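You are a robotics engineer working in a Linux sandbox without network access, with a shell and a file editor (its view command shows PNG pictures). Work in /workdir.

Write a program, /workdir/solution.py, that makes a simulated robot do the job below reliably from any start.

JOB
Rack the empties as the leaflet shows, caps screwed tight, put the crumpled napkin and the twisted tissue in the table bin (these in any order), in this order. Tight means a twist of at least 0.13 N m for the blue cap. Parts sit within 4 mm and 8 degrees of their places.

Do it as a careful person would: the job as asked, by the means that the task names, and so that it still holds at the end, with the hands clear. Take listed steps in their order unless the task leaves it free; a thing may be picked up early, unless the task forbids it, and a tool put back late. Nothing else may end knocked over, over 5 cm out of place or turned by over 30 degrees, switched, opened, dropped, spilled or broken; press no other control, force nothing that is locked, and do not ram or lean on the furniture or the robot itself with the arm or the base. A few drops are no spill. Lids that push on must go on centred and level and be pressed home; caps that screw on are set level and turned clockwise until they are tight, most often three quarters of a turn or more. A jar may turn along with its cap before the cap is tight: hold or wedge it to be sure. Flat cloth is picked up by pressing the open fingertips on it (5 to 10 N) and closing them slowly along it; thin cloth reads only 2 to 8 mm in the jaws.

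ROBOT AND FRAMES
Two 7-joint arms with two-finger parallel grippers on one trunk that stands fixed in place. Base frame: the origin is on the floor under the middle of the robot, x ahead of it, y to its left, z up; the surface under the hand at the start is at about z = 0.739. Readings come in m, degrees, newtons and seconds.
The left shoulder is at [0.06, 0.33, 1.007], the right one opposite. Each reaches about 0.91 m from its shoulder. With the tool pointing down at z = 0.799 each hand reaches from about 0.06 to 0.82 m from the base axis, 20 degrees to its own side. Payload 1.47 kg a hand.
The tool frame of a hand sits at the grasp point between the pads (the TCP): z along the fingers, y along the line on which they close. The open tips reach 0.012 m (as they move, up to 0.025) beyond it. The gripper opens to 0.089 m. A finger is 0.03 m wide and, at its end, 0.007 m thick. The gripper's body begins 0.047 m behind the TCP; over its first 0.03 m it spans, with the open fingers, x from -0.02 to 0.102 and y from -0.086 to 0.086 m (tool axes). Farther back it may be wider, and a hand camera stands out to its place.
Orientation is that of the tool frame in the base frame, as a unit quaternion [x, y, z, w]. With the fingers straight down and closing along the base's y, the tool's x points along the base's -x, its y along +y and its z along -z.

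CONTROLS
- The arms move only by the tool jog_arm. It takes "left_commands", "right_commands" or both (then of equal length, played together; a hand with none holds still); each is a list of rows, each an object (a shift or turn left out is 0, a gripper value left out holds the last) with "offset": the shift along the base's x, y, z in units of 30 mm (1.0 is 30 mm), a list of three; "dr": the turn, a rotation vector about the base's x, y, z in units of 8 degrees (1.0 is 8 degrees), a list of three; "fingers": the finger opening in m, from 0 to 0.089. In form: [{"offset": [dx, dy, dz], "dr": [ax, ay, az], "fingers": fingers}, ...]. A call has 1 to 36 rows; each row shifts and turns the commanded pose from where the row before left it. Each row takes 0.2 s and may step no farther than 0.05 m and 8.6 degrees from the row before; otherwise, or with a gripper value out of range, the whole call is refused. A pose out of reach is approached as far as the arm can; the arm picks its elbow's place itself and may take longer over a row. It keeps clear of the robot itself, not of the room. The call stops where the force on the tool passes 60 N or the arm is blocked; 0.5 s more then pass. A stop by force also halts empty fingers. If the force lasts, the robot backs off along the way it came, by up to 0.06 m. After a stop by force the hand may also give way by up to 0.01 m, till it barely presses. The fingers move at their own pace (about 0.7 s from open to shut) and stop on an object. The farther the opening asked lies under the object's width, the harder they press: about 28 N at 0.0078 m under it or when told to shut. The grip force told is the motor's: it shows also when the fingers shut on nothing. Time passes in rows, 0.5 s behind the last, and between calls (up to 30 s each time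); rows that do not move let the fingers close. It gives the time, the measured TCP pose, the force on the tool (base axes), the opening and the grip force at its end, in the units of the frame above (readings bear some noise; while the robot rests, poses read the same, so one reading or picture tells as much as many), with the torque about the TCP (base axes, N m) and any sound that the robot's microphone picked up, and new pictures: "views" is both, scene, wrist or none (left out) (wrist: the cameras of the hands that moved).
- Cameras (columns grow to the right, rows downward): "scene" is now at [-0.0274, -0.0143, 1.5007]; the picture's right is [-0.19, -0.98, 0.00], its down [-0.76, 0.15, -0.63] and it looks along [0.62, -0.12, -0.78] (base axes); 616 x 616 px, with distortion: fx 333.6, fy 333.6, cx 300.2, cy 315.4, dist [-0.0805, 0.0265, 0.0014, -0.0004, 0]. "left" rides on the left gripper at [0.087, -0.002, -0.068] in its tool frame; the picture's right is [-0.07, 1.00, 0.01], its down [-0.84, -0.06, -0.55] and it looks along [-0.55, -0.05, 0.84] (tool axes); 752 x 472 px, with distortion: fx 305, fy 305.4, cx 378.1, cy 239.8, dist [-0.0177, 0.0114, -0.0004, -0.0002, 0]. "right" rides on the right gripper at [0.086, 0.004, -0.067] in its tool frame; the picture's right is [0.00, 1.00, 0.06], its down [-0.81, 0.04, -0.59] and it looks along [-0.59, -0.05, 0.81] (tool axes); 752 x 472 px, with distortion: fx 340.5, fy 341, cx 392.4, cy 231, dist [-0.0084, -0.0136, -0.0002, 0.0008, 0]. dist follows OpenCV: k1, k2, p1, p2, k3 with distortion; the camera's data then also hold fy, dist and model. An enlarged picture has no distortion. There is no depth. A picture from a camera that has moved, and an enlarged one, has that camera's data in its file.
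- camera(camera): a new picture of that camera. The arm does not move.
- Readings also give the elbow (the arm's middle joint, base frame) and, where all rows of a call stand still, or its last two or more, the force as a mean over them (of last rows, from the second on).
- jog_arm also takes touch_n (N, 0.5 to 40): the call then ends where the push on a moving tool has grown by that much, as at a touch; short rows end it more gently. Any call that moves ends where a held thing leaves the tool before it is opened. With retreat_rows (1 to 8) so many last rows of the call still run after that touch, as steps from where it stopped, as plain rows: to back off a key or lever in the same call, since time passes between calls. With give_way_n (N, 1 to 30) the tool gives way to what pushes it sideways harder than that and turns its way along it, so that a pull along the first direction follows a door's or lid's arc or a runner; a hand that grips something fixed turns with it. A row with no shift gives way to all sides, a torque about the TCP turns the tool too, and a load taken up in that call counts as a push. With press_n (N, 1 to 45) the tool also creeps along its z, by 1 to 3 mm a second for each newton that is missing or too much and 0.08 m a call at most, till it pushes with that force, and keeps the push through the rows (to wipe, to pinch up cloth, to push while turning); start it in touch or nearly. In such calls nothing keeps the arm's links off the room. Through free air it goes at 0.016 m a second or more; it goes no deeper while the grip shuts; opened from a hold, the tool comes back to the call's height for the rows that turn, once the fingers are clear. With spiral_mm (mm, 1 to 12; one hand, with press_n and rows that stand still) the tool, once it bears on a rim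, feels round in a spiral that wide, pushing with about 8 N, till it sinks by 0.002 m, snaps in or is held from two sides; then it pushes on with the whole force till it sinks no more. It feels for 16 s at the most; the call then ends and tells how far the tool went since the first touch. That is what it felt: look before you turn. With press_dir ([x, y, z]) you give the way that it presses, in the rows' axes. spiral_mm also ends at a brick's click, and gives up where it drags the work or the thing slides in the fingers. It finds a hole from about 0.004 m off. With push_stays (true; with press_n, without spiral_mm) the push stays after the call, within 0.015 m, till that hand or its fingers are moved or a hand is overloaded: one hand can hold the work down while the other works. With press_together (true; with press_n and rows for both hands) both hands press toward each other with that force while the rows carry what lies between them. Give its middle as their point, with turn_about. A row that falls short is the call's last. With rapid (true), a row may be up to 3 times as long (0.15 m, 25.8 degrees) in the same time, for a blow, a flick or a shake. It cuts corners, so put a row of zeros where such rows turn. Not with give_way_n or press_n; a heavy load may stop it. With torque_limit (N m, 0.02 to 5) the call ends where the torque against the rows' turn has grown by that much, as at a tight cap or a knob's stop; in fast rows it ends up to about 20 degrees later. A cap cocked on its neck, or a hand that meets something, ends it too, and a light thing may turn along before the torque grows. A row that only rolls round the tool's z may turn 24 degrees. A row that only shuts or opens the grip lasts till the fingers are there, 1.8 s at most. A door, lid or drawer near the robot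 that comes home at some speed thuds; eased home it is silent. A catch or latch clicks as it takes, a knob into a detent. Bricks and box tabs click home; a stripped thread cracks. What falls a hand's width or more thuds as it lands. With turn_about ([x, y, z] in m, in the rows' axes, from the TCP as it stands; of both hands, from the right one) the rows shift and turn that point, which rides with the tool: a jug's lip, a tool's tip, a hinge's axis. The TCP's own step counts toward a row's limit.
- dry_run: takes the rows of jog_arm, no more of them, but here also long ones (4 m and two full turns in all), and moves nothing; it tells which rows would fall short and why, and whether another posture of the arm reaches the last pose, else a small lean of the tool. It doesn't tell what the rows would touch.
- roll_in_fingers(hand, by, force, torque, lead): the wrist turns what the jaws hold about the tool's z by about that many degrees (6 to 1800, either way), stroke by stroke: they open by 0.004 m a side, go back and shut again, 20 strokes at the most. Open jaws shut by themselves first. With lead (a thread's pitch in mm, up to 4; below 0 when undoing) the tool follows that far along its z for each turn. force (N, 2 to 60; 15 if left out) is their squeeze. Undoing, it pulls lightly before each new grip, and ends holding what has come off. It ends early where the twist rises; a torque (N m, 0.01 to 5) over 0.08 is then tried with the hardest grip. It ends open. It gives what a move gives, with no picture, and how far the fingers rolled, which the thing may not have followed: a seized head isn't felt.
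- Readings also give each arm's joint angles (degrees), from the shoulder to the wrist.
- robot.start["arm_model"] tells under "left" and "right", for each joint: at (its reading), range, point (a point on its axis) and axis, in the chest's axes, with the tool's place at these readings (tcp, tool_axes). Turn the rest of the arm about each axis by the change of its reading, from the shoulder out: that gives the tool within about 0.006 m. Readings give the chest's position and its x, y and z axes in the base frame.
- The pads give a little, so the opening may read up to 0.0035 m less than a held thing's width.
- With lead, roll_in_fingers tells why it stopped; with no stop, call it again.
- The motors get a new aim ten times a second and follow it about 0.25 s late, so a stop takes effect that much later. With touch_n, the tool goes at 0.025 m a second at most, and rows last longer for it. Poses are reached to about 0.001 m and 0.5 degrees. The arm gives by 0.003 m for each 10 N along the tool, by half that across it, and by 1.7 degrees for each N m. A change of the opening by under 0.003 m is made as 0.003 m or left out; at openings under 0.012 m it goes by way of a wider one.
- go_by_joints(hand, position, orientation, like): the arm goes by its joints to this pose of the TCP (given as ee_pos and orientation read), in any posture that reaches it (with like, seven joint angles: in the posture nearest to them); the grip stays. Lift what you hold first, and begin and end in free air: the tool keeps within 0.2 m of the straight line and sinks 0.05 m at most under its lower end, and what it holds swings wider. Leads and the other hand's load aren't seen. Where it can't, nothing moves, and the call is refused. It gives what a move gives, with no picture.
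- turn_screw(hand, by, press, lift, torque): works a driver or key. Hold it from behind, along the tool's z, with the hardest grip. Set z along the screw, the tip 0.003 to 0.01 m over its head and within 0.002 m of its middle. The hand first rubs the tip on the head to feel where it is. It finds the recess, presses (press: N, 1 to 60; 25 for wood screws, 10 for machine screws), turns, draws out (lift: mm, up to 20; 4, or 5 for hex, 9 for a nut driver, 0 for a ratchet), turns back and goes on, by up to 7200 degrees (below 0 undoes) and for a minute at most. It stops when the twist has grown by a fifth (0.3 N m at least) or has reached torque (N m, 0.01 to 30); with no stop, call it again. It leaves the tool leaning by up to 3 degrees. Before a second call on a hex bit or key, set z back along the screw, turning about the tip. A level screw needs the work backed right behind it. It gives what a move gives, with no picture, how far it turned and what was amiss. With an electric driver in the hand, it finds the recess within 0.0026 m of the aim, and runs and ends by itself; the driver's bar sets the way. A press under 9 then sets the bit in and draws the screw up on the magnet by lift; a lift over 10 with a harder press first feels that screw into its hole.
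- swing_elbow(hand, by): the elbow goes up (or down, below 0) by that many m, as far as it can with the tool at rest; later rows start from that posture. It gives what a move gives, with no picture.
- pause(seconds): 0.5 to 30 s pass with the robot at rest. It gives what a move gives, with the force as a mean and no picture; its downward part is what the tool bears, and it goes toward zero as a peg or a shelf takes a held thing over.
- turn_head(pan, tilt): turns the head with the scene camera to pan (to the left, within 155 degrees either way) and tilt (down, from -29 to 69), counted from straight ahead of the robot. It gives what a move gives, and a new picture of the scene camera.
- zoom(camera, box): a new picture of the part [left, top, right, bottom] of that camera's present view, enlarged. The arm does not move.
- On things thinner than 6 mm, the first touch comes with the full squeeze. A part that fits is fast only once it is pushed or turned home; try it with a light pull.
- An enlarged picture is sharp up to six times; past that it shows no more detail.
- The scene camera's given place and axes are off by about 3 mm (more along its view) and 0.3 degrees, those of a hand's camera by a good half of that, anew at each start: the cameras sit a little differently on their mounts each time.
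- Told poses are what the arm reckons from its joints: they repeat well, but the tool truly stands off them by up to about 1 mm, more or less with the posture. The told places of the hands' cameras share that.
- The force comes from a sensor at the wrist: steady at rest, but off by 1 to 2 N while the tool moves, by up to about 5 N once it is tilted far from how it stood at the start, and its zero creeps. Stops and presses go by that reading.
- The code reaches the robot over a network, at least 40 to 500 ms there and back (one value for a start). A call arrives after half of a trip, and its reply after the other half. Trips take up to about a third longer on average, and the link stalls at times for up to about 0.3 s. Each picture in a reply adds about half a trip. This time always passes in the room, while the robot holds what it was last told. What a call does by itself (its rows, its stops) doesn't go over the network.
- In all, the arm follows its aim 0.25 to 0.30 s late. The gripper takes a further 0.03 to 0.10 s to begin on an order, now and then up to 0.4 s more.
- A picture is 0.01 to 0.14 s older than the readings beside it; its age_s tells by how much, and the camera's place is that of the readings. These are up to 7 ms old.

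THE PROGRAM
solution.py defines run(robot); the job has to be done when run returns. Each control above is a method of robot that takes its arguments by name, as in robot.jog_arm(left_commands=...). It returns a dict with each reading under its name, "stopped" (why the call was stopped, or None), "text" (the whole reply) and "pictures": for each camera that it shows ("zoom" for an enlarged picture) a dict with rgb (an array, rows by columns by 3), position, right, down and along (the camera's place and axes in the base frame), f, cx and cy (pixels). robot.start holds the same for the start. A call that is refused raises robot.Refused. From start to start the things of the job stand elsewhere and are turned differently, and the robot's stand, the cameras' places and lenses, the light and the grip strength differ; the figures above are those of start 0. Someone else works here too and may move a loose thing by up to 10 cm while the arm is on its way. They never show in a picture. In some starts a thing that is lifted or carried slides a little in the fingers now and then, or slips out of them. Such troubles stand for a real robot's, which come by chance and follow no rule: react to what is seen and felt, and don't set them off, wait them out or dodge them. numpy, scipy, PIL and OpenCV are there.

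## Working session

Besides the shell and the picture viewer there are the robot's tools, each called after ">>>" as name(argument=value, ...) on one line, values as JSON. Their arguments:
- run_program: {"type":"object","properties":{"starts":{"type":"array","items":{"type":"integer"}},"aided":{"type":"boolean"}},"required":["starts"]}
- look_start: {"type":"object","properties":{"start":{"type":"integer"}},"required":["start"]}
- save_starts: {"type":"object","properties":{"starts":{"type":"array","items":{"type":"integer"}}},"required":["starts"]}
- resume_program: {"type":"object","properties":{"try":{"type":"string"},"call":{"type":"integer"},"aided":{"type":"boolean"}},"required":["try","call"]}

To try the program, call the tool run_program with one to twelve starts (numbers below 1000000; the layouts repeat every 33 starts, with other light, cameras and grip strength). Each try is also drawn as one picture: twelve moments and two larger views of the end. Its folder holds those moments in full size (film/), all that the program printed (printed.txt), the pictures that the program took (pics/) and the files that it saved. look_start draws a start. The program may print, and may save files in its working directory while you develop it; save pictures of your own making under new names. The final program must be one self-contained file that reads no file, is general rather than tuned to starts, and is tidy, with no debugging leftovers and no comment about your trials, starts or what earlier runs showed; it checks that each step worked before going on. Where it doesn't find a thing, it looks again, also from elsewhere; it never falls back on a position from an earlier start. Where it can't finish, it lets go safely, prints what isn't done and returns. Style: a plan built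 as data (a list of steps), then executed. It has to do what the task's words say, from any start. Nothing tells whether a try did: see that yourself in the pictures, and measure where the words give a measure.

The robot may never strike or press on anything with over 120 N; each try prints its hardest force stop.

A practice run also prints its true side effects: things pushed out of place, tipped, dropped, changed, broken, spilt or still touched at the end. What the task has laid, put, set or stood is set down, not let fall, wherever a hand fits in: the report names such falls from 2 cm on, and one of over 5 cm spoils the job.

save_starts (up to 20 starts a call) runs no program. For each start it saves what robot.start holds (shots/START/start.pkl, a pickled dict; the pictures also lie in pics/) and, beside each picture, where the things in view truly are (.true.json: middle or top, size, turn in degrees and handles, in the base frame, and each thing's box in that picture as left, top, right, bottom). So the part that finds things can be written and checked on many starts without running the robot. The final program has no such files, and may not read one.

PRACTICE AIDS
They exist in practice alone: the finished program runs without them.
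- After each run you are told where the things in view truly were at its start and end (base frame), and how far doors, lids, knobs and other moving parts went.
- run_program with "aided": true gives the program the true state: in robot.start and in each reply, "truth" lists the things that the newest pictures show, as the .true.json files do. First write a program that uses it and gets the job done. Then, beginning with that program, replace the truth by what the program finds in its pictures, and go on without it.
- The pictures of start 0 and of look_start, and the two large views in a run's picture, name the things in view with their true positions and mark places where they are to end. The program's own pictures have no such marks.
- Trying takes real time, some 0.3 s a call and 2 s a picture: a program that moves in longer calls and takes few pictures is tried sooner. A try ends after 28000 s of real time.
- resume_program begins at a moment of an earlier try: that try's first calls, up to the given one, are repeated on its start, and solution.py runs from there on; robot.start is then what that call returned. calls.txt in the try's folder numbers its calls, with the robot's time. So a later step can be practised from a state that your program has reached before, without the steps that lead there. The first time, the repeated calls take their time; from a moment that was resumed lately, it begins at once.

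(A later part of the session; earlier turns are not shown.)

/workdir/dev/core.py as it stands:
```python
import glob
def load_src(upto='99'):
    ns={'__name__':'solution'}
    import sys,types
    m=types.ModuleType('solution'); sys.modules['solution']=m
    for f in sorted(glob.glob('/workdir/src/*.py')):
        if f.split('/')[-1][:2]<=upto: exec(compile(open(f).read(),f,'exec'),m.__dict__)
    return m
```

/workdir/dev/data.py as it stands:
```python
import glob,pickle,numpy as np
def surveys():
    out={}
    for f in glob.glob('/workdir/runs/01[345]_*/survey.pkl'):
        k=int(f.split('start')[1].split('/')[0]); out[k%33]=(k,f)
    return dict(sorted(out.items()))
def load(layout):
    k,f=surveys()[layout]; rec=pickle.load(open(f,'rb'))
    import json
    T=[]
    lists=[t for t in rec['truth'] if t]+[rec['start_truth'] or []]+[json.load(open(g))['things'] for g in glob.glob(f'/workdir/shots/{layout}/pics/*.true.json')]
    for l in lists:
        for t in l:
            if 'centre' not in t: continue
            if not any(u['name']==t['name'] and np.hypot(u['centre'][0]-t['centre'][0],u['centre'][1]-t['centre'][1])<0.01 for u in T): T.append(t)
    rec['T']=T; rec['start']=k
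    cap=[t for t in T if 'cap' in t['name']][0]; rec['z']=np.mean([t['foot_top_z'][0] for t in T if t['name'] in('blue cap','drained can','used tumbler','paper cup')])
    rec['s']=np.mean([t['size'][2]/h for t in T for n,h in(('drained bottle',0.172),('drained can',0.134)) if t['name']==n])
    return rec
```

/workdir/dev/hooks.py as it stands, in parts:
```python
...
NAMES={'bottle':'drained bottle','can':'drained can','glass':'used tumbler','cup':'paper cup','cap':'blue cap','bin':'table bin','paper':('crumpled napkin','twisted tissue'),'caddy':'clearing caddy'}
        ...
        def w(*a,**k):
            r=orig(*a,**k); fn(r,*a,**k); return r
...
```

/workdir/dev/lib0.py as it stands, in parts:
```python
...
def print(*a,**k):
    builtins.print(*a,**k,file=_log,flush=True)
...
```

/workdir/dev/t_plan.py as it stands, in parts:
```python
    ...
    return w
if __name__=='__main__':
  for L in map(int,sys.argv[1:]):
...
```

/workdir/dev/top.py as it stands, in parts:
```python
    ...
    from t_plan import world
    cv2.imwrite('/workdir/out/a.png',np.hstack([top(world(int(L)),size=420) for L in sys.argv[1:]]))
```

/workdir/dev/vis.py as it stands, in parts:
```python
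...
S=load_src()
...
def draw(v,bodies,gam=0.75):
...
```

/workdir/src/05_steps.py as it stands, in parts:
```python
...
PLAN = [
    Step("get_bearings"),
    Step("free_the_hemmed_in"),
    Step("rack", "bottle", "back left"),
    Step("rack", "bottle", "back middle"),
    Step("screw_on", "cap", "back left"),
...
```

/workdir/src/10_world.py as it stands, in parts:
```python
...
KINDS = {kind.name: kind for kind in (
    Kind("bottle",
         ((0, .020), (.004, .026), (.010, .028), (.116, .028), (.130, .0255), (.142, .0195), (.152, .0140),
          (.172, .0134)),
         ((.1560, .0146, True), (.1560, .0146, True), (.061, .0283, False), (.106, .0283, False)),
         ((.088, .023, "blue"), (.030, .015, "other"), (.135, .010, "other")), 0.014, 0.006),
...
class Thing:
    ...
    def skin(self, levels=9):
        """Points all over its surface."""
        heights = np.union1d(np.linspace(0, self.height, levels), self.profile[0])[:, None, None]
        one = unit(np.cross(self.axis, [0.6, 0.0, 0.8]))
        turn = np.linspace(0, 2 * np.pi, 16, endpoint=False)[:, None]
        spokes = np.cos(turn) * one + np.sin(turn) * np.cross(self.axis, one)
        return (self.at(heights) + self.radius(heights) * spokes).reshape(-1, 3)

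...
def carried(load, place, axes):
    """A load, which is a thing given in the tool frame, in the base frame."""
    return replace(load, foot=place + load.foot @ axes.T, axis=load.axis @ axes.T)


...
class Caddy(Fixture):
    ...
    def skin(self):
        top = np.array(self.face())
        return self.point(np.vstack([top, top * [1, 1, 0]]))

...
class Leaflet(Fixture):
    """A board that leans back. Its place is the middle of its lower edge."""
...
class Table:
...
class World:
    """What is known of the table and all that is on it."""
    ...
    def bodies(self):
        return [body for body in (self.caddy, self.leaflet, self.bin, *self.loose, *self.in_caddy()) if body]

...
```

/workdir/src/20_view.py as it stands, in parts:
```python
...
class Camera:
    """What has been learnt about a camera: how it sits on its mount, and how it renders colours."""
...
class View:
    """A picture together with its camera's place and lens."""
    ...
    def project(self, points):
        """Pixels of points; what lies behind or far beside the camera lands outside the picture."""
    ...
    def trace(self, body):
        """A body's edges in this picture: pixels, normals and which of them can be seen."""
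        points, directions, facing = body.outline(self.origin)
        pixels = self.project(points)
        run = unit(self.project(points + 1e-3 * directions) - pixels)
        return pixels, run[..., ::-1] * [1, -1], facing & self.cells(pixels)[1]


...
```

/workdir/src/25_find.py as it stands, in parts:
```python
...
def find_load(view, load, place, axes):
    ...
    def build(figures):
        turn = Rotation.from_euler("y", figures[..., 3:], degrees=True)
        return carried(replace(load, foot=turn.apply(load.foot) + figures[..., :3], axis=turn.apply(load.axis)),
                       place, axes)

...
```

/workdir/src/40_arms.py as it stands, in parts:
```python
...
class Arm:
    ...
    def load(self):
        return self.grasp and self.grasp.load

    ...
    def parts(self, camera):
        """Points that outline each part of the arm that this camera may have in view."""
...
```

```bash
    for index, step in enumerate(PLAN):
        if not job.carry_out(step):
            job.give_up()
            print("Not done:", "; ".join(map(str, PLAN[index:])))
            return
        print("Done:", step)
E
sed -i 's/^SIDES = .*/&\nROUGH_LEVEL = 0.739     # of the table, as the task tells it; the true level is seen and felt/' src/00_head.py
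cat > dev/wrap.py <<'E'


# ===== practice logging (not part of the final program) =====
import sys as _sys
_sys.path.insert(0, '/workdir/dev')
import hooks as _hooks
run = _hooks.install(globals())
E
cat > dev/hooks.py <<'E'
import numpy as np, pickle, time, builtins, traceback, copy, os
from scipy.spatial.transform import Rotation
NAMES={'bottle':'drained bottle','can':'drained can','glass':'used tumbler','cup':'paper cup','cap':'blue cap','bin':'table bin','paper':('crumpled napkin','twisted tissue'),'caddy':'clearing caddy'}
def mm(v): return '['+' '.join(f'{x*1000:.1f}' for x in v)+']'
def ps(p): return '('+' '.join(f'{x:.3f}' for x in p[:3])+''.join(f' {x:.0f}' for x in p[3:])+')'
def install(G):
    f=open('log.txt','w'); fc=open('moves.txt','w'); st={'n':0,'truth':[],'last':{}, 'job':None,'pics':0,'t0':time.time()}; recs=[]
    def log(*a):
        for o in (f,fc): builtins.print(f'[{st["n"]}]',*a,file=o,flush=True)
    def pr(*a): builtins.print(*a); log('>>',*a)
    G['print']=pr
    def truth(name,p):
        c=[t for t in st['truth'] if t['name'] in NAMES[name] and 'centre' in t]
        return min(c,key=lambda t:np.linalg.norm(np.array(t['centre'])-p),default=None)
    def err(th):
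        if th is None: return 'None'
        t=truth(th.kind.name,th.middle)
        if not t: return 'at'+ps(th.middle)
        return 'err'+mm(th.middle-t['centre'])+(f' tilt {t.get("tilt")}/{np.degrees(np.arccos(np.clip(th.axis[2],-1,1))):.1f}' if t.get('tilt') is not None else '')
    def cerr(c):
        t=truth('caddy',c.place)
        return ('err'+mm(c.point([0,0,.02])-t['centre'])+f' yaw {G["wrap"](c.yaw-90-t["yaw"]):.1f} s {c.scale:.3f}/{max(t["size"])/.27:.3f}') if t else ps(c.place)+f' {c.yaw:.1f} {c.scale:.3f}'
    def after(owner,name,fn):
        orig=owner[name] if isinstance(owner,dict) else getattr(owner,name)
        def w(*a,**k):
            r=orig(*a,**k); fn(r,*a,**k); return r
        owner.__setitem__(name,w) if isinstance(owner,dict) else setattr(owner,name,w)
    def call(r,link,control,**k):
        st['n']+=1
        if r.get('truth') and r.get('pictures'): st['truth']=r['truth']
        if control in('camera','zoom'):
            st['pics']+=1; builtins.print(f'[{st["n"]}]',control,k,file=fc,flush=True)
            pic=dict(next(iter(r['pictures'].values()))); pic.pop('rgb'); j=st['job']
            w=j.world; T=lambda t:t and (t.kind.name,t.foot.copy(),t.axis.copy(),t.scale.copy()); F=lambda c:c and (c.place.copy(),c.yaw,c.scale)
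            recs.append(dict(n=st['n'],cam=k['camera'],zoom=control=='zoom',pic=pic,truth=r.get('truth'),readings={a:b for a,b in link.readings.items() if a.startswith(('left','right'))},
              camera=copy.deepcopy(j.cameras[k['camera']].__dict__),table=w.table and copy.deepcopy((w.table.centre,w.table.yaw,w.table.half)),caddy=F(w.caddy),leaflet=F(w.leaflet),bin=T(w.bin),loose=[T(t) for t in w.loose],done=[G['PLAN'].index(s) for s in w.done],loads={h:T(a.load) for h,a in j.arms.items()}))
            return
        h=k.get('hand') or ('left' if 'left_commands' in k else 'right'); a=st['job'].arms[h]
        rows=k.get(h+'_commands',[]); opt={x:(np.round(y,4).tolist()) for x,y in k.items() if x in('touch_n','press_n','torque_limit','spiral_mm')}
        extra=[l for l in r['text'].split('\n') if not l.startswith(('left_','right_','clock','chest','head')) and 'joints allow' not in l and l!=r['stopped']]
        builtins.print(f'[{st["n"]}] {r["clock"]}',h[0],control if control!='jog_arm' else f'{len(rows)}r',opt or '',ps(a.pose),'F',r[h+'_ft_force'],'T',r[h+'_torque'],'w',r[h+'_grip_width'],r[h+'_finger_force'],'q',np.round(r[h+'_joint angles']).astype(int).tolist(),(r['stopped'] or '')[:90],' | '.join(extra)[:300],file=fc,flush=True)
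        if extra: builtins.print(f'[{st["n"]}] TEXT',' | '.join(extra)[:200],file=f,flush=True)
    after(G['Link'],'call',call)
    def tag(what):
        if recs: recs[-1].setdefault('tags',[]).append(what)
    def fa(r,views,world,thing,spread):
        if len(views)==1: log('  spot',thing.kind.name,f'q={r[1]:.2f}',err(r[0]),'moved',r[0] and mm(r[0].middle-thing.middle)); tag(('spot',thing.kind.name,thing.middle.copy(),spread))
    after(G,'find_again',fa)
    def fl(r,view,load,place,axes):
        log('  load',load.kind.name,f'q={r[1]:.2f}',err(G['carried'](r[0],place,axes)),'dfoot',mm(r[0].foot-load.foot)); tag(('load',))
    after(G,'find_load',fl)
    after(G,'follow_caddy',lambda r,views,c,*a:(log('  caddy',f'q={r[1]:.2f}',cerr(r[0])),tag(('caddy',))))
    after(G,'search',lambda r,v,w,name:log('  search',name,r and ps(r.middle),'lying' if r and r.toppled else '',f'{G["match"](v,r):.2f}' if r and name!='paper' else '') if w.done or r is None else None)
    J=G['Job']
    def sv(r,j,*a,**k):
        st['truth']=[t for x in recs[-8:] for t in (x['truth'] or [])]
        es=[(np.linalg.norm((t.middle-truth(t.kind.name,t.middle)['centre'])[:2]),t.kind.name) for t in j.world.loose+[j.world.bin] if t and truth(t.kind.name,t.middle)]
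        log('  survey',k or '','missing',dict(j.world.missing()),' '.join(f'{n[:3]}{e*1000:.0f}' for e,n in es)); tag(('survey',))
    after(J,'survey',sv)
    def lvl():
        z=[t['foot_top_z'][0] for x in recs[:9] for t in (x['truth'] or []) if t['name'] in('blue cap','drained can','used tumbler','paper cup') and 'foot_top_z' in t]
        return np.mean(z) if z else 0
    after(J,'touch_table',lambda r,j:log('  level',f'{j.world.level:.4f} true {lvl():.4f}'))
    after(J,'true_up_cameras',lambda r,j:log('  trued',cerr(j.world.caddy),*(n+mm(c.mount) for n,c in j.cameras.items())))
    after(G,'next_transfer',lambda r,*a:log('  transfer',r and f'{r.side} {r.thing.kind.name} tilt {r.grasp.tilt} pick{ps(r.pick)} -> {type(r.landing).__name__}{ps(r.landing.foot)}'))
    def sits(r,j,step,view):
        th=j.world.racked(step); fo=G['refit']([view],th,G['FINE'])
        log('  sits',r,f'q={G["match"]([view],fo):.2f}','off',mm(fo.foot-th.foot),'model',err(th)); tag(('sits',G['PLAN'].index(step)))
    after(J,'sits',sits)
    A=G['Arm']
    after(A,'feel_down',lambda r,a,p,force,step:log(f'  down short {r*1000:.1f}') if step<0.002 or abs(r)>0.0015 else None)
    after(A,'twist',lambda r,a,c,ang,press,tq:log(f'  twist {r[0]:.0f}/{ang:.0f} press {press:.0f} stop {r[1]} z {a.pose[2]:.4f} F',a.read('ft_force'),'Tz',a.read('torque')[2]))
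    after(A,'grip',lambda r,a,w:log(f'  grip {w*1000:.1f} -> {a.opening*1000:.1f} {a.read("finger_force")}N') if a.way_out and not a.grasp and w<a.way_out[0]-0.004 else None)
    init=J.__init__
    def ji(s,robot): init(s,robot); st['job']=s
    J.__init__=ji
    orig=G['run']
    def run(robot):
        try: orig(robot)
        except Exception: log(traceback.format_exc()); raise
        finally:
            log('END pics',st['pics'],'real',round(time.time()-st['t0']),'cpu',round(time.process_time()),'clock',st['job'].link.readings.get('clock')); pickle.dump(recs,open('recs.pkl','wb'))
    return run
E
cat > dev/build <<'E'
#!/bin/bash
# dev/build [final]
cd /workdir; cat src/*.py > solution.py; [ "$1" = final ] || cat dev/wrap.py >> solution.py
python3 -m pyflakes solution.py 2>/dev/null; python3 -m py_compile solution.py && wc -l solution.py; rm -rf __pycache__
E
chmod +x dev/build; dev/build; python3 --version
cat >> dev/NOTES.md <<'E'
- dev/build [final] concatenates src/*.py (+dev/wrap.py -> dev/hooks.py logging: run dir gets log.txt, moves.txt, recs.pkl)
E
```

```text
1863 solution.py
Python 3.13.15
```

>>> run_program(starts=[0], aided=true)

```text
start 0: the program crashed; ended at 109 s after 66 calls; force stops 0; side effects: clr bottle is still touched; picture: runs/016_start0/film.png
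truly, at the start (base frame, m): drained bottle middle [0.659, -0.593, 0.826], turned -93.0 degrees; drained bottle middle [0.528, -0.457, 0.765], turned 178.0 degrees; drained can middle [0.439, -0.288, 0.807], turned -79.0 degrees; used tumbler middle [0.643, 0.282, 0.784], turned 72.0 degrees; used tumbler middle [0.659, -0.391, 0.784], turned 79.0 degrees; paper cup middle [0.818, 0.302, 0.776], turned 97.0 degrees; blue cap middle [0.513, -0.587, 0.747], turned 82.0 degrees; blue cap middle [0.474, -0.07, 0.747], turned -14.0 degrees; crumpled napkin middle [0.488, 0.242, 0.753]; twisted tissue middle [0.511, 0.12, 0.751]; table bin middle [0.687, 0.074, 0.803], turned 106.0 degrees; clearing caddy middle [0.649, -0.161, 0.759], turned -89.0 degrees
truly, at the end (base frame, m): drained bottle middle [0.659, -0.593, 0.876], turned -93.0 degrees; drained bottle middle [0.528, -0.457, 0.765], turned 178.0 degrees; drained can middle [0.439, -0.288, 0.807], turned -79.0 degrees; used tumbler middle [0.643, 0.282, 0.784], turned 72.0 degrees; used tumbler middle [0.659, -0.391, 0.784], turned 79.0 degrees; paper cup middle [0.818, 0.302, 0.776], turned 97.0 degrees; blue cap middle [0.513, -0.587, 0.747], turned 82.0 degrees; blue cap middle [0.474, -0.07, 0.747], turned -14.0 degrees; crumpled napkin middle [0.488, 0.242, 0.753]; table bin top [0.687, 0.074, 0.745], turned 106.0 degrees; twisted tissue middle [0.511, 0.12, 0.751]; leaflet middle [0.899, -0.24, 0.862], turned -84.0 degrees
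Done: get bearings
Done: free the hemmed in
Traceback (most recent call last):
  File "/workdir/dev/hooks.py", line 79, in run
    try: orig(robot)
         ~~~~^^^^^^^
  File "solution.py", line 1852, in run
    if not job.carry_out(step):
           ~~~~~~~~~~~~~^^^^^^
  File "solution.py", line 1532, in carry_out
    getattr(self, step.action)(step)
    ~~~~~~~~~~~~~~~~~~~~~~~~~~^^^^^^
  File "solution.py", line 1587, in rack
    arm = self.fetch(step)
  File "solution.py", line 1650, in fetch
    arm = self.take(transfer)
  File "solution.py", line 1691, in take
    self.check_load(arm, self.look(arm.side))
    ~~~~~~~~~~~~~~~^^^^^^^^^^^^^^^^^^^^^^^^^^
  File "solution.py", line 1707, in check_load
    if not self.sees_load(arm, view):
           ~~~~~~~~~~~~~~^^^^^^^^^^^
  File "solution.py", line 1700, in sees_load
    load, share = find_load(view, arm.load, *arm.frame)
                  ~~~~~~~~~^^^^^^^^^^^^^^^^^^^^^^^^^^^^
  File "/workdir/dev/hooks.py", line 26, in w
    r=orig(*a,**k); fn(r,*a,**k); return r
  File "solution.py", line 847, in find_load
    fits = [snap(build, start, [0.003, 0.0005, 0.003, 2.0], [view], FINE) for start in (np.zeros(4), coarse)]
            ~~~~^^^^^^^^^^^^^^^^^^^^^^^^^^^^^^^^^^^^^^^^^^^^^^^^^^^^^^^^^
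  File "solution.py", line 647, in snap
    weight = shown * ramp(at, 0.03, 0.16) / (0.25 * span)
             ~~~~~~^~~~~~~~~~~~~~~~~~~~~~
ValueError: operands could not be broadcast together with shapes (1,80) (1,19,19)
```

```bash
cd /workdir && sed -i 's/turn = Rotation.from_euler("y", figures\[..., 3:\], degrees=True)/turn = Rotation.from_rotvec(figures[..., 3:] * [0, 1, 0], degrees=True)/' src/25_find.py && dev/build && cat runs/016_start0/log.txt && cut -c1-200 runs/016_start0/moves.txt | grep -v '^\[[0-9]*\]  ' | head -70
```

```text
1863 solution.py
[10] TEXT right hand out of reach, approached as far as the arm can: row 1
[18]   caddy q=0.98 (0.648 -0.160 0.741) 1.0 1.008
[18]   survey  missing {} cup3 can0 bot3 bot3 pap5 pap2 cap1 cap1 gla2 gla1
[22]   down short 10.5
[23]   level 0.7395 true 0.7390
[25] TEXT left hand out of reach, approached as far as the arm can: row 1
[31] TEXT left hand out of reach, approached as far as the arm can: row 1
[34] TEXT left hand out of reach, approached as far as the arm can: row 1
[36] TEXT right hand out of reach, approached as far as the arm can: row 1
[41] TEXT right hand out of reach, approached as far as the arm can: row 1
[44] TEXT right hand out of reach, approached as far as the arm can: row 1
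[46] TEXT right hand out of reach, approached as far as the arm can: row 1
[48]   trued (0.649 -0.161 0.740) 1.0 1.016 scene[-0.5 -1.2 -4.3 -0.2 4.8 -0.7] left[-0.9 -2.0 -2.2 3.1 -1.4 0.5] right[0.1 0.4 -0.2 1.7 -2.1 -0.2]
[56]   caddy q=0.98 (0.649 -0.161 0.740) 1.0 1.016
[56]   survey  missing {} cup3 can2 bot1 bot5 pap6 pap1 cap3 cap1 gla4 gla3
[56] >> Done: get bearings
[56] >> Done: free the hemmed in
[56]   transfer right bottle tilt 8.0 pick(0.661 -0.596 0.924 -20 8) -> Stand(0.693 -0.069 0.746)
[59] TEXT right hand out of reach, approached as far as the arm can: row 1
[60]   spot bottle q=0.31 err[0.5 -0.9 0.9] tilt 0/0.0 moved [-2.8 2.6 0.0]
[63]   spot bottle q=0.40 err[0.1 -0.2 0.9] tilt 0/0.0 moved [-0.4 0.7 0.0]
[64]   grip 21.9 -> 25.3 8.6N
[66] Traceback (most recent call last):
  File "/workdir/dev/hooks.py", line 79, in run
    try: orig(robot)
         ~~~~^^^^^^^
  File "solution.py", line 1852, in run
    if not job.carry_out(step):
           ~~~~~~~~~~~~~^^^^^^
  File "solution.py", line 1532, in carry_out
    getattr(self, step.action)(step)
    ~~~~~~~~~~~~~~~~~~~~~~~~~~^^^^^^
  File "solution.py", line 1587, in rack
    arm = self.fetch(step)
  File "solution.py", line 1650, in fetch
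    arm = self.take(transfer)
  File "solution.py", line 1691, in take
    self.check_load(arm, self.look(arm.side))
    ~~~~~~~~~~~~~~~^^^^^^^^^^^^^^^^^^^^^^^^^^
  File "solution.py", line 1707, in check_load
    if not self.sees_load(arm, view):
           ~~~~~~~~~~~~~~^^^^^^^^^^^
  File "solution.py", line 1700, in sees_load
    load, share = find_load(view, arm.load, *arm.frame)
                  ~~~~~~~~~^^^^^^^^^^^^^^^^^^^^^^^^^^^^
  File "/workdir/dev/hooks.py", line 26, in w
    r=orig(*a,**k); fn(r,*a,**k); return r
  File "solution.py", line 847, in find_load
    fits = [snap(build, start, [0.003, 0.0005, 0.003, 2.0], [view], FINE) for start in (np.zeros(4), coarse)]
            ~~~~^^^^^^^^^^^^^^^^^^^^^^^^^^^^^^^^^^^^^^^^^^^^^^^^^^^^^^^^^
  File "solution.py", line 647, in snap
    weight = shown * ramp(at, 0.03, 0.16) / (0.25 * span)
             ~~~~~~^~~~~~~~~~~~~~~~~~~~~~
ValueError: operands could not be broadcast together with shapes (1,80) (1,19,19) 

[66] END pics 28 real 98 cpu 17 clock 108.8
[1] 1.0 l 2r  (0.388 0.045 1.140 -180 0) F [0.1, -0.1, -0.3] T [0.01, 0.0, 0.01] w 0.0887 0.0 q [36, -7, 4, 96, 0, 91, -140]  
[2] 6.8 l 26r  (0.401 0.300 1.180 0 0) F [-0.1, 0.1, 0.0] T [-0.02, -0.03, 0.0] w 0.0887 0.1 q [2, -22, 2, 103, 1, 98, 4]  
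[3] 8.8 l 7r  (0.400 0.300 1.299 -0 45) F [0.0, -0.2, -0.5] T [0.04, -0.08, 0.01] w 0.0887 0.0 q [2, -49, 3, 120, -1, 64, 4]  
[4] 9.8 r 2r  (0.481 -0.405 1.140 -180 -0) F [-0.1, 0.0, -0.1] T [0.0, -0.02, 0.0] w 0.0887 0.1 q [-61, -12, 44, 97, 8, 91, 162]  
[5] 15.6 r 26r  (0.399 -0.299 1.179 -0 0) F [0.1, 0.0, -0.2] T [0.0, 0.03, -0.01] w 0.0887 0.1 q [-25, -24, 21, 104, 8, 99, -4]  
[6] 17.6 r 7r  (0.400 -0.300 1.300 0 45) F [-0.2, -0.1, -0.1] T [-0.01, -0.03, 0.05] w 0.0887 0.0 q [-22, -51, 12, 120, 18, 67, -11]  
[7] camera {'camera': 'scene'}
[8] 19.6 l 3r  (0.395 0.228 1.300 -17 49) F [0.3, 0.8, 0.4] T [-0.05, 0.06, -0.09] w 0.0887 0.0 q [12, -51, 2, 124, 5, 57, -4]  
[9] 20.8 r 3r  (0.405 -0.389 1.300 -10 47) F [-0.4, -0.1, 0.1] T [0.0, 0.0, 0.07] w 0.0887 0.1 q [-26, -50, 7, 122, 15, 61, -12]  
[10] 21.7 r swing_elbow  (0.405 -0.389 1.300 -10 47) F [-0.1, 0.1, -0.2] T [-0.03, 0.0, 0.04] w 0.0887 0.2 q [-26, -50, 7, 122, 15, 61, -12]  right hand out of reach, approached as far as the arm can:
[11] camera {'camera': 'scene'}
[12] zoom {'camera': 'scene', 'box': [336, 178, 536, 378]}
[13] zoom {'camera': 'scene', 'box': [215, 203, 403, 391]}
[14] zoom {'camera': 'scene', 'box': [51, 217, 253, 419]}
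[15] camera {'camera': 'left'}
[16] zoom {'camera': 'left', 'box': [143, 15, 716, 375]}
[17] camera {'camera': 'right'}
[18] zoom {'camera': 'right', 'box': [95, 0, 649, 348]}
[19] 32.8 l 1r  (0.395 0.228 1.300 -17 49) F [-0.1, 0.1, 0.4] T [0.02, 0.01, -0.02] w 0.02 0.0 q [12, -51, 2, 124, 5, 58, -4]  
[20] 37.6 l 21r  (0.474 -0.187 0.865 -50 0) F [0.0, 0.5, 0.2] T [-0.1, -0.01, -0.01] w 0.02 0.1 q [36, 47, 24, 70, -19, 68, 11]  
[21] 41.8 l 18r {'touch_n': 4.0} (0.471 -0.187 0.778 -50 -0) F [0.2, 0.2, 0.2] T [-0.04, 0.03, 0.01] w 0.02 0.1 q [37, 53, 22, 73, -21, 58, 12]  
[22] 45.9 l 25r {'touch_n': 3.0} (0.472 -0.188 0.764 -50 -0) F [0.0, 0.6, 0.8] T [-0.09, 0.01, 0.0] w 0.02 0.1 q [37, 54, 22, 73, -21, 57, 12] stopped in row 18 (left hand): the force on the tool chan
[23] 47.3 l 4r  (0.472 -0.188 0.866 -50 -0) F [0.2, 0.4, -0.1] T [-0.06, 0.04, -0.02] w 0.02 0.1 q [37, 47, 24, 69, -18, 68, 10]  
[24] 50.3 l 8r  (0.613 -0.067 0.935 -70 45) F [0.0, 0.5, 0.4] T [-0.01, 0.01, -0.03] w 0.02 0.0 q [-18, 40, 56, 106, -2, 15, -46]  
[25] 52.0 l swing_elbow  (0.614 -0.067 0.935 -70 45) F [-0.4, 0.0, 0.0] T [0.02, -0.04, 0.03] w 0.02 0.1 q [14, 26, 20, 103, 50, 24, -82]  left hand out of reach, approached as far as the arm can: row
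[26] 54.6 l 1r  (0.615 -0.066 0.935 -70 45) F [-0.1, -0.2, 0.6] T [0.1, -0.01, 0.01] w 0.0875 0.0 q [14, 26, 20, 102, 50, 24, -82]  
[27] camera {'camera': 'left'}
[28] 56.5 l 5r  (0.604 -0.123 0.956 -40 30) F [-0.4, 0.4, 0.6] T [-0.02, -0.01, -0.01] w 0.0875 0.0 q [52, 29, -14, 92, 13, 30, -8]  
[29] camera {'camera': 'left'}
[30] 58.7 l 7r  (0.547 -0.161 0.936 0 45) F [0.3, 0.2, 0.3] T [-0.01, 0.04, -0.04] w 0.0875 0.1 q [97, 45, -57, 97, -2, 27, 61]  
[31] 60.1 l swing_elbow  (0.547 -0.161 0.936 0 45) F [-0.6, 0.3, 0.4] T [-0.01, -0.03, -0.04] w 0.0875 0.2 q [74, 32, -28, 95, -40, 34, 84]  left hand out of reach, approached as far as the arm can: r
[32] camera {'camera': 'left'}
[33] 64.7 l 19r  (0.395 0.228 1.299 -17 49) F [0.1, -0.1, 0.0] T [0.02, -0.01, -0.02] w 0.0875 0.1 q [75, -60, -20, 121, -48, 76, 36]  
[34] 66.4 l swing_elbow  (0.396 0.227 1.298 -17 49) F [0.0, 0.0, 0.4] T [0.03, 0.03, -0.02] w 0.0875 0.0 q [19, -50, -1, 124, -1, 57, 1]  left hand out of reach, approached as far as the arm can: row 
[35] 70.2 r 16r  (0.655 -0.199 0.961 -80 0) F [-0.1, 0.4, 0.6] T [-0.04, -0.02, 0.0] w 0.0887 0.1 q [-128, -41, 121, 78, 35, 79, 73]  
[36] 71.5 r swing_elbow  (0.655 -0.199 0.960 -80 0) F [0.0, -0.2, 0.1] T [0.02, 0.0, 0.0] w 0.0887 0.1 q [-148, -30, 153, 80, 14, 73, 84]  right hand out of reach, approached as far as the arm can: ro
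[37] camera {'camera': 'right'}
[38] 75.2 r 15r  (0.595 -0.179 0.957 20 30) F [-0.2, -0.3, 0.0] T [0.03, -0.03, 0.04] w 0.0887 0.1 q [-132, -1, 148, 130, 8, 20, -11]  
[39] camera {'camera': 'right'}
[40] 78.7 r 14r  (0.636 -0.122 0.960 110 -0) F [0.2, -0.1, -0.1] T [0.0, 0.02, 0.0] w 0.0887 0.1 q [-137, -32, 148, 79, 17, 73, -100]  
[41] 79.8 r swing_elbow  (0.635 -0.123 0.960 110 -0) F [0.1, 0.0, 0.0] T [0.01, 0.02, 0.0] w 0.0887 0.0 q [-147, -29, 163, 80, 9, 72, -95]  right hand out of reach, approached as far as the arm can: r
[42] camera {'camera': 'right'}
[43] 82.7 r 10r  (0.520 -0.257 1.130 50 24) F [-0.1, -0.1, 0.3] T [0.0, -0.02, 0.02] w 0.0887 0.2 q [-139, 19, 146, 113, 6, 66, -44]  
[44] 84.1 r swing_elbow  (0.520 -0.256 1.130 50 24) F [-0.2, -0.1, 0.0] T [0.02, -0.04, 0.01] w 0.0887 0.0 q [-172, 15, 174, 112, 17, 68, -53]  right hand out of reach, approached as far as the arm ca
[45] 86.7 r 10r  (0.406 -0.389 1.300 -10 48) F [-0.3, -0.1, 0.0] T [-0.01, -0.01, 0.06] w 0.0887 0.1 q [-164, 51, 169, 122, -22, 63, 17]  
[46] 87.7 r swing_elbow  (0.406 -0.389 1.300 -10 48) F [-0.2, -0.1, 0.0] T [-0.01, 0.0, 0.06] w 0.0887 0.1 q [-164, 51, 169, 122, -22, 63, 17]  right hand out of reach, approached as far as the arm ca
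[47] camera {'camera': 'scene'}
[48] zoom {'camera': 'scene', 'box': [247, 228, 374, 354]}
[49] camera {'camera': 'scene'}
[50] zoom {'camera': 'scene', 'box': [337, 178, 537, 378]}
[51] zoom {'camera': 'scene', 'box': [217, 204, 404, 391]}
[52] zoom {'camera': 'scene', 'box': [55, 217, 256, 418]}
[53] camera {'camera': 'left'}
[54] zoom {'camera': 'left', 'box': [142, 16, 712, 374]}
[55] camera {'camera': 'right'}
[56] zoom {'camera': 'right', 'box': [92, 0, 647, 349]}
[56] >> Done: get bearings
[56] >> Done: free the hemmed in
[57] 95.2 r 1r  (0.406 -0.389 1.300 -10 48) F [-0.2, 0.0, 0.0] T [-0.01, 0.0, 0.05] w 0.046 0.0 q [-164, 51, 169, 122, -22, 63, 17]  
[58] 99.9 r 16r  (0.659 -0.596 0.975 -20 8) F [0.0, -0.1, 0.1] T [0.01, 0.0, 0.0] w 0.046 0.1 q [-58, 42, 54, 74, -35, 72, 14]  
[59] 101.3 r swing_elbow  (0.659 -0.596 0.975 -20 8) F [0.2, 0.2, 0.3] T [-0.02, 0.03, 0.01] w 0.046 0.1 q [-38, 32, 20, 75, -11, 66, 2]  right hand out of reach, approached as far as the arm can: row
[60] camera {'camera': 'right'}
[61] 103.1 r 1r  (0.658 -0.594 0.973 -20 8) F [0.1, 0.0, 0.2] T [0.01, 0.02, 0.0] w 0.046 0.0 q [-38, 32, 20, 76, -11, 66, 3]  
[62] 105.7 r 10r {'touch_n': 4.0} (0.659 -0.593 0.923 -20 8) F [0.0, -0.1, 0.2] T [0.0, 0.0, 0.02] w 0.046 0.0 q [-38, 34, 19, 82, -12, 59, 3]  
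[63] camera {'camera': 'right'}
[64] 107.6 r 1r  (0.658 -0.593 0.924 -20 8) F [0.0, -0.1, 0.2] T [0.01, 0.01, 0.0] w 0.0253 8.6 q [-38, 33, 19, 82, -12, 58, 3]  
[65] 108.8 r 2r  (0.659 -0.593 0.973 -20 8) F [-0.1, 0.0, 0.1] T [0.0, 0.0, 0.01] w 0.0248 8.7 q [-38, 32, 19, 76, -11, 66, 2]  
[66] camera {'camera': 'right'}
[66] Traceback (most recent call last):
  File "/workdir/dev/hooks.py", line 79, in run
```

>>> run_program(starts=[0], aided=true)

```text
start 0: the program ran to its end; ended at 295 s after 200 calls; force stops 0; side effects: none; picture: runs/017_start0/film.png
truly, at the start (base frame, m): drained bottle middle [0.659, -0.593, 0.826], turned -93.0 degrees; drained bottle middle [0.528, -0.457, 0.765], turned 178.0 degrees; drained can middle [0.439, -0.288, 0.807], turned -79.0 degrees; used tumbler middle [0.643, 0.282, 0.784], turned 72.0 degrees; used tumbler middle [0.659, -0.391, 0.784], turned 79.0 degrees; paper cup middle [0.818, 0.302, 0.776], turned 97.0 degrees; blue cap middle [0.513, -0.587, 0.747], turned 82.0 degrees; blue cap middle [0.474, -0.07, 0.747], turned -14.0 degrees; crumpled napkin middle [0.488, 0.242, 0.753]; twisted tissue middle [0.511, 0.12, 0.751]; table bin middle [0.687, 0.074, 0.803], turned 106.0 degrees; clearing caddy middle [0.649, -0.161, 0.759], turned -89.0 degrees
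truly, at the end (base frame, m): drained bottle middle [0.693, -0.068, 0.832], turned -55.0 degrees; drained bottle middle [0.528, -0.457, 0.765], turned 178.0 degrees; drained can middle [0.439, -0.288, 0.807], turned -79.0 degrees; used tumbler middle [0.643, 0.282, 0.784], turned 72.0 degrees; used tumbler middle [0.659, -0.391, 0.784], turned 79.0 degrees; paper cup middle [0.818, 0.302, 0.776], turned 97.0 degrees; blue cap middle [0.513, -0.587, 0.747], turned 82.0 degrees; blue cap middle [0.474, -0.07, 0.747], turned -14.0 degrees; crumpled napkin middle [0.488, 0.242, 0.753]; table bin top [0.687, 0.074, 0.745], turned 106.0 degrees; twisted tissue middle [0.511, 0.12, 0.751]
Done: get bearings
Done: free the hemmed in
rack bottle (back left): it does not sit in its hole
rack bottle (back left): the bottle is not where it was
rack bottle (back left): the bottle is not where it was
rack bottle (back left): the bottle is not where it was
rack bottle (back left): the bottle is not where it was
rack bottle (back left): the bottle is not where it was
Not done: rack bottle (back left); rack bottle (back middle); screw on cap (back left); screw on cap (back middle); rack can (back right); rack glass (front left); rack glass (front middle); rack cup (front right); throw away paper; throw away paper; look it over
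```

```bash
cd /workdir && python3 -c "
import pickle;s=pickle.load(open('shots/0/start.pkl','rb'))
for h in('left','right'): print([j['range'] for j in s['arm_model'][h]['joints']] if 'joints' in s['arm_model'][h] else s['arm_model'][h])"; grep -v 'TEXT.*row 1$' runs/017_start0/log.txt | tail -n +10 | cut -c1-170 | head -40; ls runs/017_start0/pics | tr '\n' ' ' | sed 's/[0-9a-z_]*.json//g' | cut -c1-900
```

```text
{'at': [36.49, -8.24, 4.06, 104.36, 0.57, 83.97, -139.59], 'range': [[-175.0, 175.0], [-116.0, 118.0], [-175.0, 175.0], [-3.0, 181.0], [-175.0, 175.0], [-95.0, 178.0], [-175.0, 175.0]], 'point': [[0.06, 0.33, 0.0], [0.06, 0.33, 0.0], [0.0263, 0.355, 0.29], [0.0657, 0.3211, 0.2975], [0.3307, 0.0943, 0.3379], [0.3307, 0.0943, 0.3379], [0.3884, 0.0451, 0.2407]], 'axis': [[0.0, 0.0, -1.0], [0.5947, 0.804, 0.0], [0.1152, -0.0852, -0.9897], [0.6495, 0.7603, 0.0101], [-0.7567, 0.645, 0.107], [0.6487, 0.761, 0.0002], [0.0014, -0.0015, 1.0]], 'slides': [False, False, False, False, False, False, False], 'tcp': [0.3882, 0.0453, 0.0909], 'tool_axes': [[-1.0, 0.0007, 0.0014], [0.0007, 1.0, 0.0015], [-0.0014, 0.0015, -1.0]]}
{'at': [-60.8, -14.56, 44.02, 107.61, 10.11, 83.03, 161.06], 'range': [[-175.0, 175.0], [-116.0, 118.0], [-175.0, 175.0], [-3.0, 181.0], [-175.0, 175.0], [-95.0, 178.0], [-175.0, 175.0]], 'point': [[0.06, -0.33, 0.0], [0.06, -0.33, 0.0], [0.0241, -0.2657, 0.2836], [0.0737, -0.2798, 0.2931], [0.4084, -0.3803, 0.3276], [0.4084, -0.3803, 0.3276], [0.4804, -0.4051, 0.2306]], 'axis': [[0.0, 0.0, 1.0], [0.8729, 0.4878, 0.0], [-0.1227, 0.2195, 0.9679], [0.2997, 0.9379, -0.1747], [0.9389, -0.3225, -0.1205], [0.3248, 0.9458, -0.0005], [0.0007, -0.0008, -1.0]], 'slides': [False, False, False, False, False, False, False], 'tcp': [0.4805, -0.4052, 0.0808], 'tool_axes':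 [[-1.0, 0.0001, -0.0007], [0.0001, 1.0, -0.0008], [0.0007, -0.0008, -1.0]]}
[56]   transfer right bottle tilt 8.0 pick(0.661 -0.596 0.924 -20 8) -> Stand(0.693 -0.069 0.746)
[60]   spot bottle q=0.36 err[0.2 -0.8 0.6] tilt 0/0.0 moved [-3.0 2.4 -0.0]
[65]   spot bottle q=0.43 err[1.3 -0.8 0.6] tilt 0/0.0 moved [1.1 -0.0 -0.0]
[66]   grip 21.9 -> 24.8 8.4N
[68]   load bottle q=0.84 err[-1.5 -0.2 -3.1] tilt 1/0.5 dfoot [-1.9 -0.1 3.6]
[72]   load bottle q=0.81 err[-2.4 -1.6 -5.5] tilt 1/0.6 dfoot [0.4 -0.2 2.4]
[72]   caddy q=0.84 err[0.4 0.1 1.2] yaw 0.1 s 1.016/1.007
[76]   down short 0.9
[77]   load bottle q=0.84 err[-3.0 -0.9 -6.0] tilt 2/0.4 dfoot [-1.2 -0.1 0.5]
[80]   sits False q=0.00 off [0.0 0.0 0.0] model err[0.4 -0.5 1.3] tilt 0/0.0
[80] >> rack bottle (back left): it does not sit in its hole
[91]   caddy q=0.95 (0.649 -0.161 0.740) 1.0 1.016
[91]   search bottle (0.698 -0.062 0.827)  0.47
[91]   survey {'thorough': False} missing {} cup3 can2 bot1 pap6 pap2 cap3 cap1 gla5 gla3 bot8
[91]   transfer right bottle tilt 8.0 pick(0.697 -0.062 0.925 20 8) -> Stand(0.693 -0.069 0.746)
[94]   spot bottle q=0.00 err[5.2 6.2 -4.8] tilt 0/0.0 moved [0.0 0.0 0.0]
[94] >> rack bottle (back left): the bottle is not where it was
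[129]   caddy q=0.97 (0.649 -0.161 0.740) 1.0 1.016
[129]   survey {'thorough': True} missing {} cup2 can2 bot2 pap5 pap2 cap2 cap0 gla3 gla2 bot6
[129]   transfer right bottle tilt 8.0 pick(0.693 -0.063 0.925 20 8) -> Stand(0.693 -0.068 0.746)
[132]   spot bottle q=0.00 err[2.2 5.7 -4.8] tilt 0/0.0 moved [0.0 0.0 0.0]
[132] >> rack bottle (back left): the bottle is not where it was
[143]   caddy q=0.98 (0.649 -0.161 0.740) 1.0 1.016
[143]   survey {'thorough': False} missing {} cup3 can2 bot1 pap6 pap2 cap3 cap0 gla5 gla3 bot6
[143]   transfer right bottle tilt 8.0 pick(0.697 -0.065 0.925 20 8) -> Stand(0.693 -0.069 0.746)
[146]   spot bottle q=0.00 err[5.4 3.4 -4.8] tilt 0/0.0 moved [0.0 0.0 0.0]
[146] >> rack bottle (back left): the bottle is not where it was
[181]   caddy q=0.98 (0.649 -0.161 0.740) 1.0 1.016
[181]   survey {'thorough': True} missing {} cup3 can2 bot2 pap5 pap2 cap2 cap0 gla3 gla2 bot7
[181]   transfer right bottle tilt 8.0 pick(0.697 -0.065 0.925 20 8) -> Stand(0.693 -0.068 0.746)
[184]   spot bottle q=0.00 err[5.3 3.8 -4.8] tilt 0/0.0 moved [0.0 0.0 0.0]
[184] >> rack bottle (back left): the bottle is not where it was
[195]   caddy q=0.98 (0.649 -0.161 0.740) 1.0 1.016
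[195]   survey {'thorough': False} missing {} cup3 can2 bot1 pap5 pap1 cap3 cap1 gla4 gla3 bot6
[195]   transfer right bottle tilt 8.0 pick(0.697 -0.065 0.925 20 8) -> Stand(0.693 -0.068 0.746)
[198]   spot bottle q=0.00 err[5.3 3.4 -4.8] tilt 0/0.0 moved [0.0 0.0 0.0]
[198] >> rack bottle (back left): the bottle is not where it was
[200] >> Not done: rack bottle (back left); rack bottle (back middle); screw on cap (back left); screw on cap (back middle); rack can (back right); rack glass (front left
[200] END pics 92 real 287 cpu 48 clock 295.0
 000_left.png  000_right.png  000_scene.png  009_scene.png  013_scene.png  014_zoom.png  015_zoom.png  016_zoom.png  017_left.png  018_zoom.png  019_right.png  020_zoom.png  033_left.png  035_left.png  039_left.png  046_right.png  048_right.png  052_right.png  058_scene.png  059_zoom.png  060_scene.png  061_zoom.png  062_zoom.png  063_zoom.png  064_left.png  065_zoom.png  066_right.png  067_zoom.png  072_right.png  078_right.png  082_right.png  087_right.png  093_right.png  096_right.png  101_scene.png  102_zoom.png  103_zoom.png  104_zoom.png  105_left.png  106_zoom.png  107_right.png  108_zoom.png  112_right.png  118_left.png  120_left.png  122_left.png  125_left.png  132_right.png  135_right.png  138_right.png  141_right.png  144_scene.png  145_zoom.png  146_zoom.png  147_zoom.png  148_left.png  149_zoom.png  150_right.png  151_zoom.png  155_right.png  160_scene.png  161_zoom.png  162
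```

```bash
cd /workdir && cat > dev/rep.py <<'E'
from vis import *
import pickle,glob,os
from dataclasses import replace
from hooks import NAMES,mm,ps
def rundir(r): return sorted(glob.glob(f'/workdir/runs/{r}*'),key=len)[0]
def recs(r):
    d=rundir(r); R=pickle.load(open(d+'/recs.pkl','rb'))
    if not os.path.exists(d+'/keep'): os.system(f'mkdir {d}/keep; ln {d}/pics/*.png {d}/keep/ 2>/dev/null || cp {d}/pics/*.png {d}/keep/')
    P=sorted((p for p in glob.glob(d+'/keep/*.png') if not os.path.basename(p).startswith('000')),key=lambda p:int(os.path.basename(p).split('_')[0]))
    assert len(P)==len(R),(len(P),len(R))
    for x,p in zip(R,P): x['file']=p; x['run']=os.path.basename(d)
    return {x['n']:x for x in R}
T=lambda t:t and S.Thing(S.KINDS[t[0]],*t[1:])
def arms_of(x):
    link=type('L',(),{})(); link.readings=x['readings']
    return {h:S.Arm(link,h) for h in S.SIDES}
def view(x,cam=None):
    p=dict(x['pic']); p['rgb']=cv2.imread(x['file'])[:,:,::-1]
    return S.View(cam or S.Camera(**x['camera']),p,[q for a in arms_of(x).values() for q in a.parts(x['cam'])])
def world(x):
    return S.World(S.Table(*x['table']),x['caddy'] and S.Caddy(*x['caddy']),x['leaflet'] and S.Leaflet(*x['leaflet']),T(x['bin']),[T(t) for t in x['loose']],[S.PLAN[i] for i in x['done']])
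def true_thing(x,name,near,s=None):
    c=[t for t in x['truth'] or [] if t['name'] in NAMES[name] and 'centre' in t]
    t=min(c,key=lambda t:np.linalg.norm(np.array(t['centre'])-near),default=None)
    if not t or np.linalg.norm(np.array(t['centre'])-near)>.04: return None
    th=S.Thing(S.KINDS[name],np.zeros(3),S.UP,np.full(2,s or x['caddy'][2])); th.foot=np.array(t['centre'])-th.middle; th.t=t
    return th
def show(items,out='/workdir/out/a.png',cols=2,width=752):
    ims=[]
    for lab,im in items:
        im=cv2.resize(im,(width,int(im.shape[0]*width/im.shape[1])),interpolation=cv2.INTER_AREA if im.shape[1]>width else cv2.INTER_LINEAR); cv2.putText(im,str(lab),(3,14),0,.5,(0,255,255)); ims.append(im)
    H=max(i.shape[0] for i in ims); ims=[np.pad(i,((0,H-i.shape[0]),(0,0),(0,0))) for i in ims]; ims+=[ims[0]*0]*(-len(ims)%cols)
    cv2.imwrite(out,np.vstack([np.hstack(ims[i:i+cols]) for i in range(0,len(ims),cols)]))
def crop(v,bodies,size=480,gam=.7,pad=25,dots=True):
    px=np.clip(np.vstack([v.project(b.skin()) for b in bodies]),0,v.size); c=(px.min(0)+px.max(0))/2; h=(px.max(0)-px.min(0)).max()/2+pad; k=size/2/h
    im=(255*(np.clip(np.exp(v.log)-6,0,255)/255)**gam).astype(np.uint8)[:,:,::-1].copy()
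    im=cv2.warpAffine(im,np.array([[k,0,size/2-k*c[0]],[0,k,size/2-k*c[1]]]),(size,size),flags=cv2.INTER_CUBIC)
    for b,col in zip(bodies,((0,255,0),(255,0,255),(0,255,255))):
        if not dots: break
        if getattr(b,'kind',None) and not b.kind.rings: cv2.polylines(im,[cv2.convexHull(((v.project(b.skin())-c)*k+size/2).astype(np.int32))],True,col,1); continue
        p,n,sh=v.trace(b)
        for q in p[sh]: cv2.circle(im,tuple(np.round((q-c)*k+size/2).astype(int).tolist()),1,col,-1)
    return im
if __name__=='__main__':
    R=recs(sys.argv[1]); items=[]
    for n in sys.argv[2:]:
        x=R[int(n)]; v=view(x); w=world(x); a=arms_of(x)
        items.append((n,draw(v,w.bodies()+[S.carried(T(l),*a[h].frame) for h,l in x['loads'].items() if l])))
    show(items,cols=2 if len(items)<5 else 3,width=752 if len(items)<5 else 600)
E
cd dev && python3 rep.py 017 60 68 72 80
```

```text
(no output)
```

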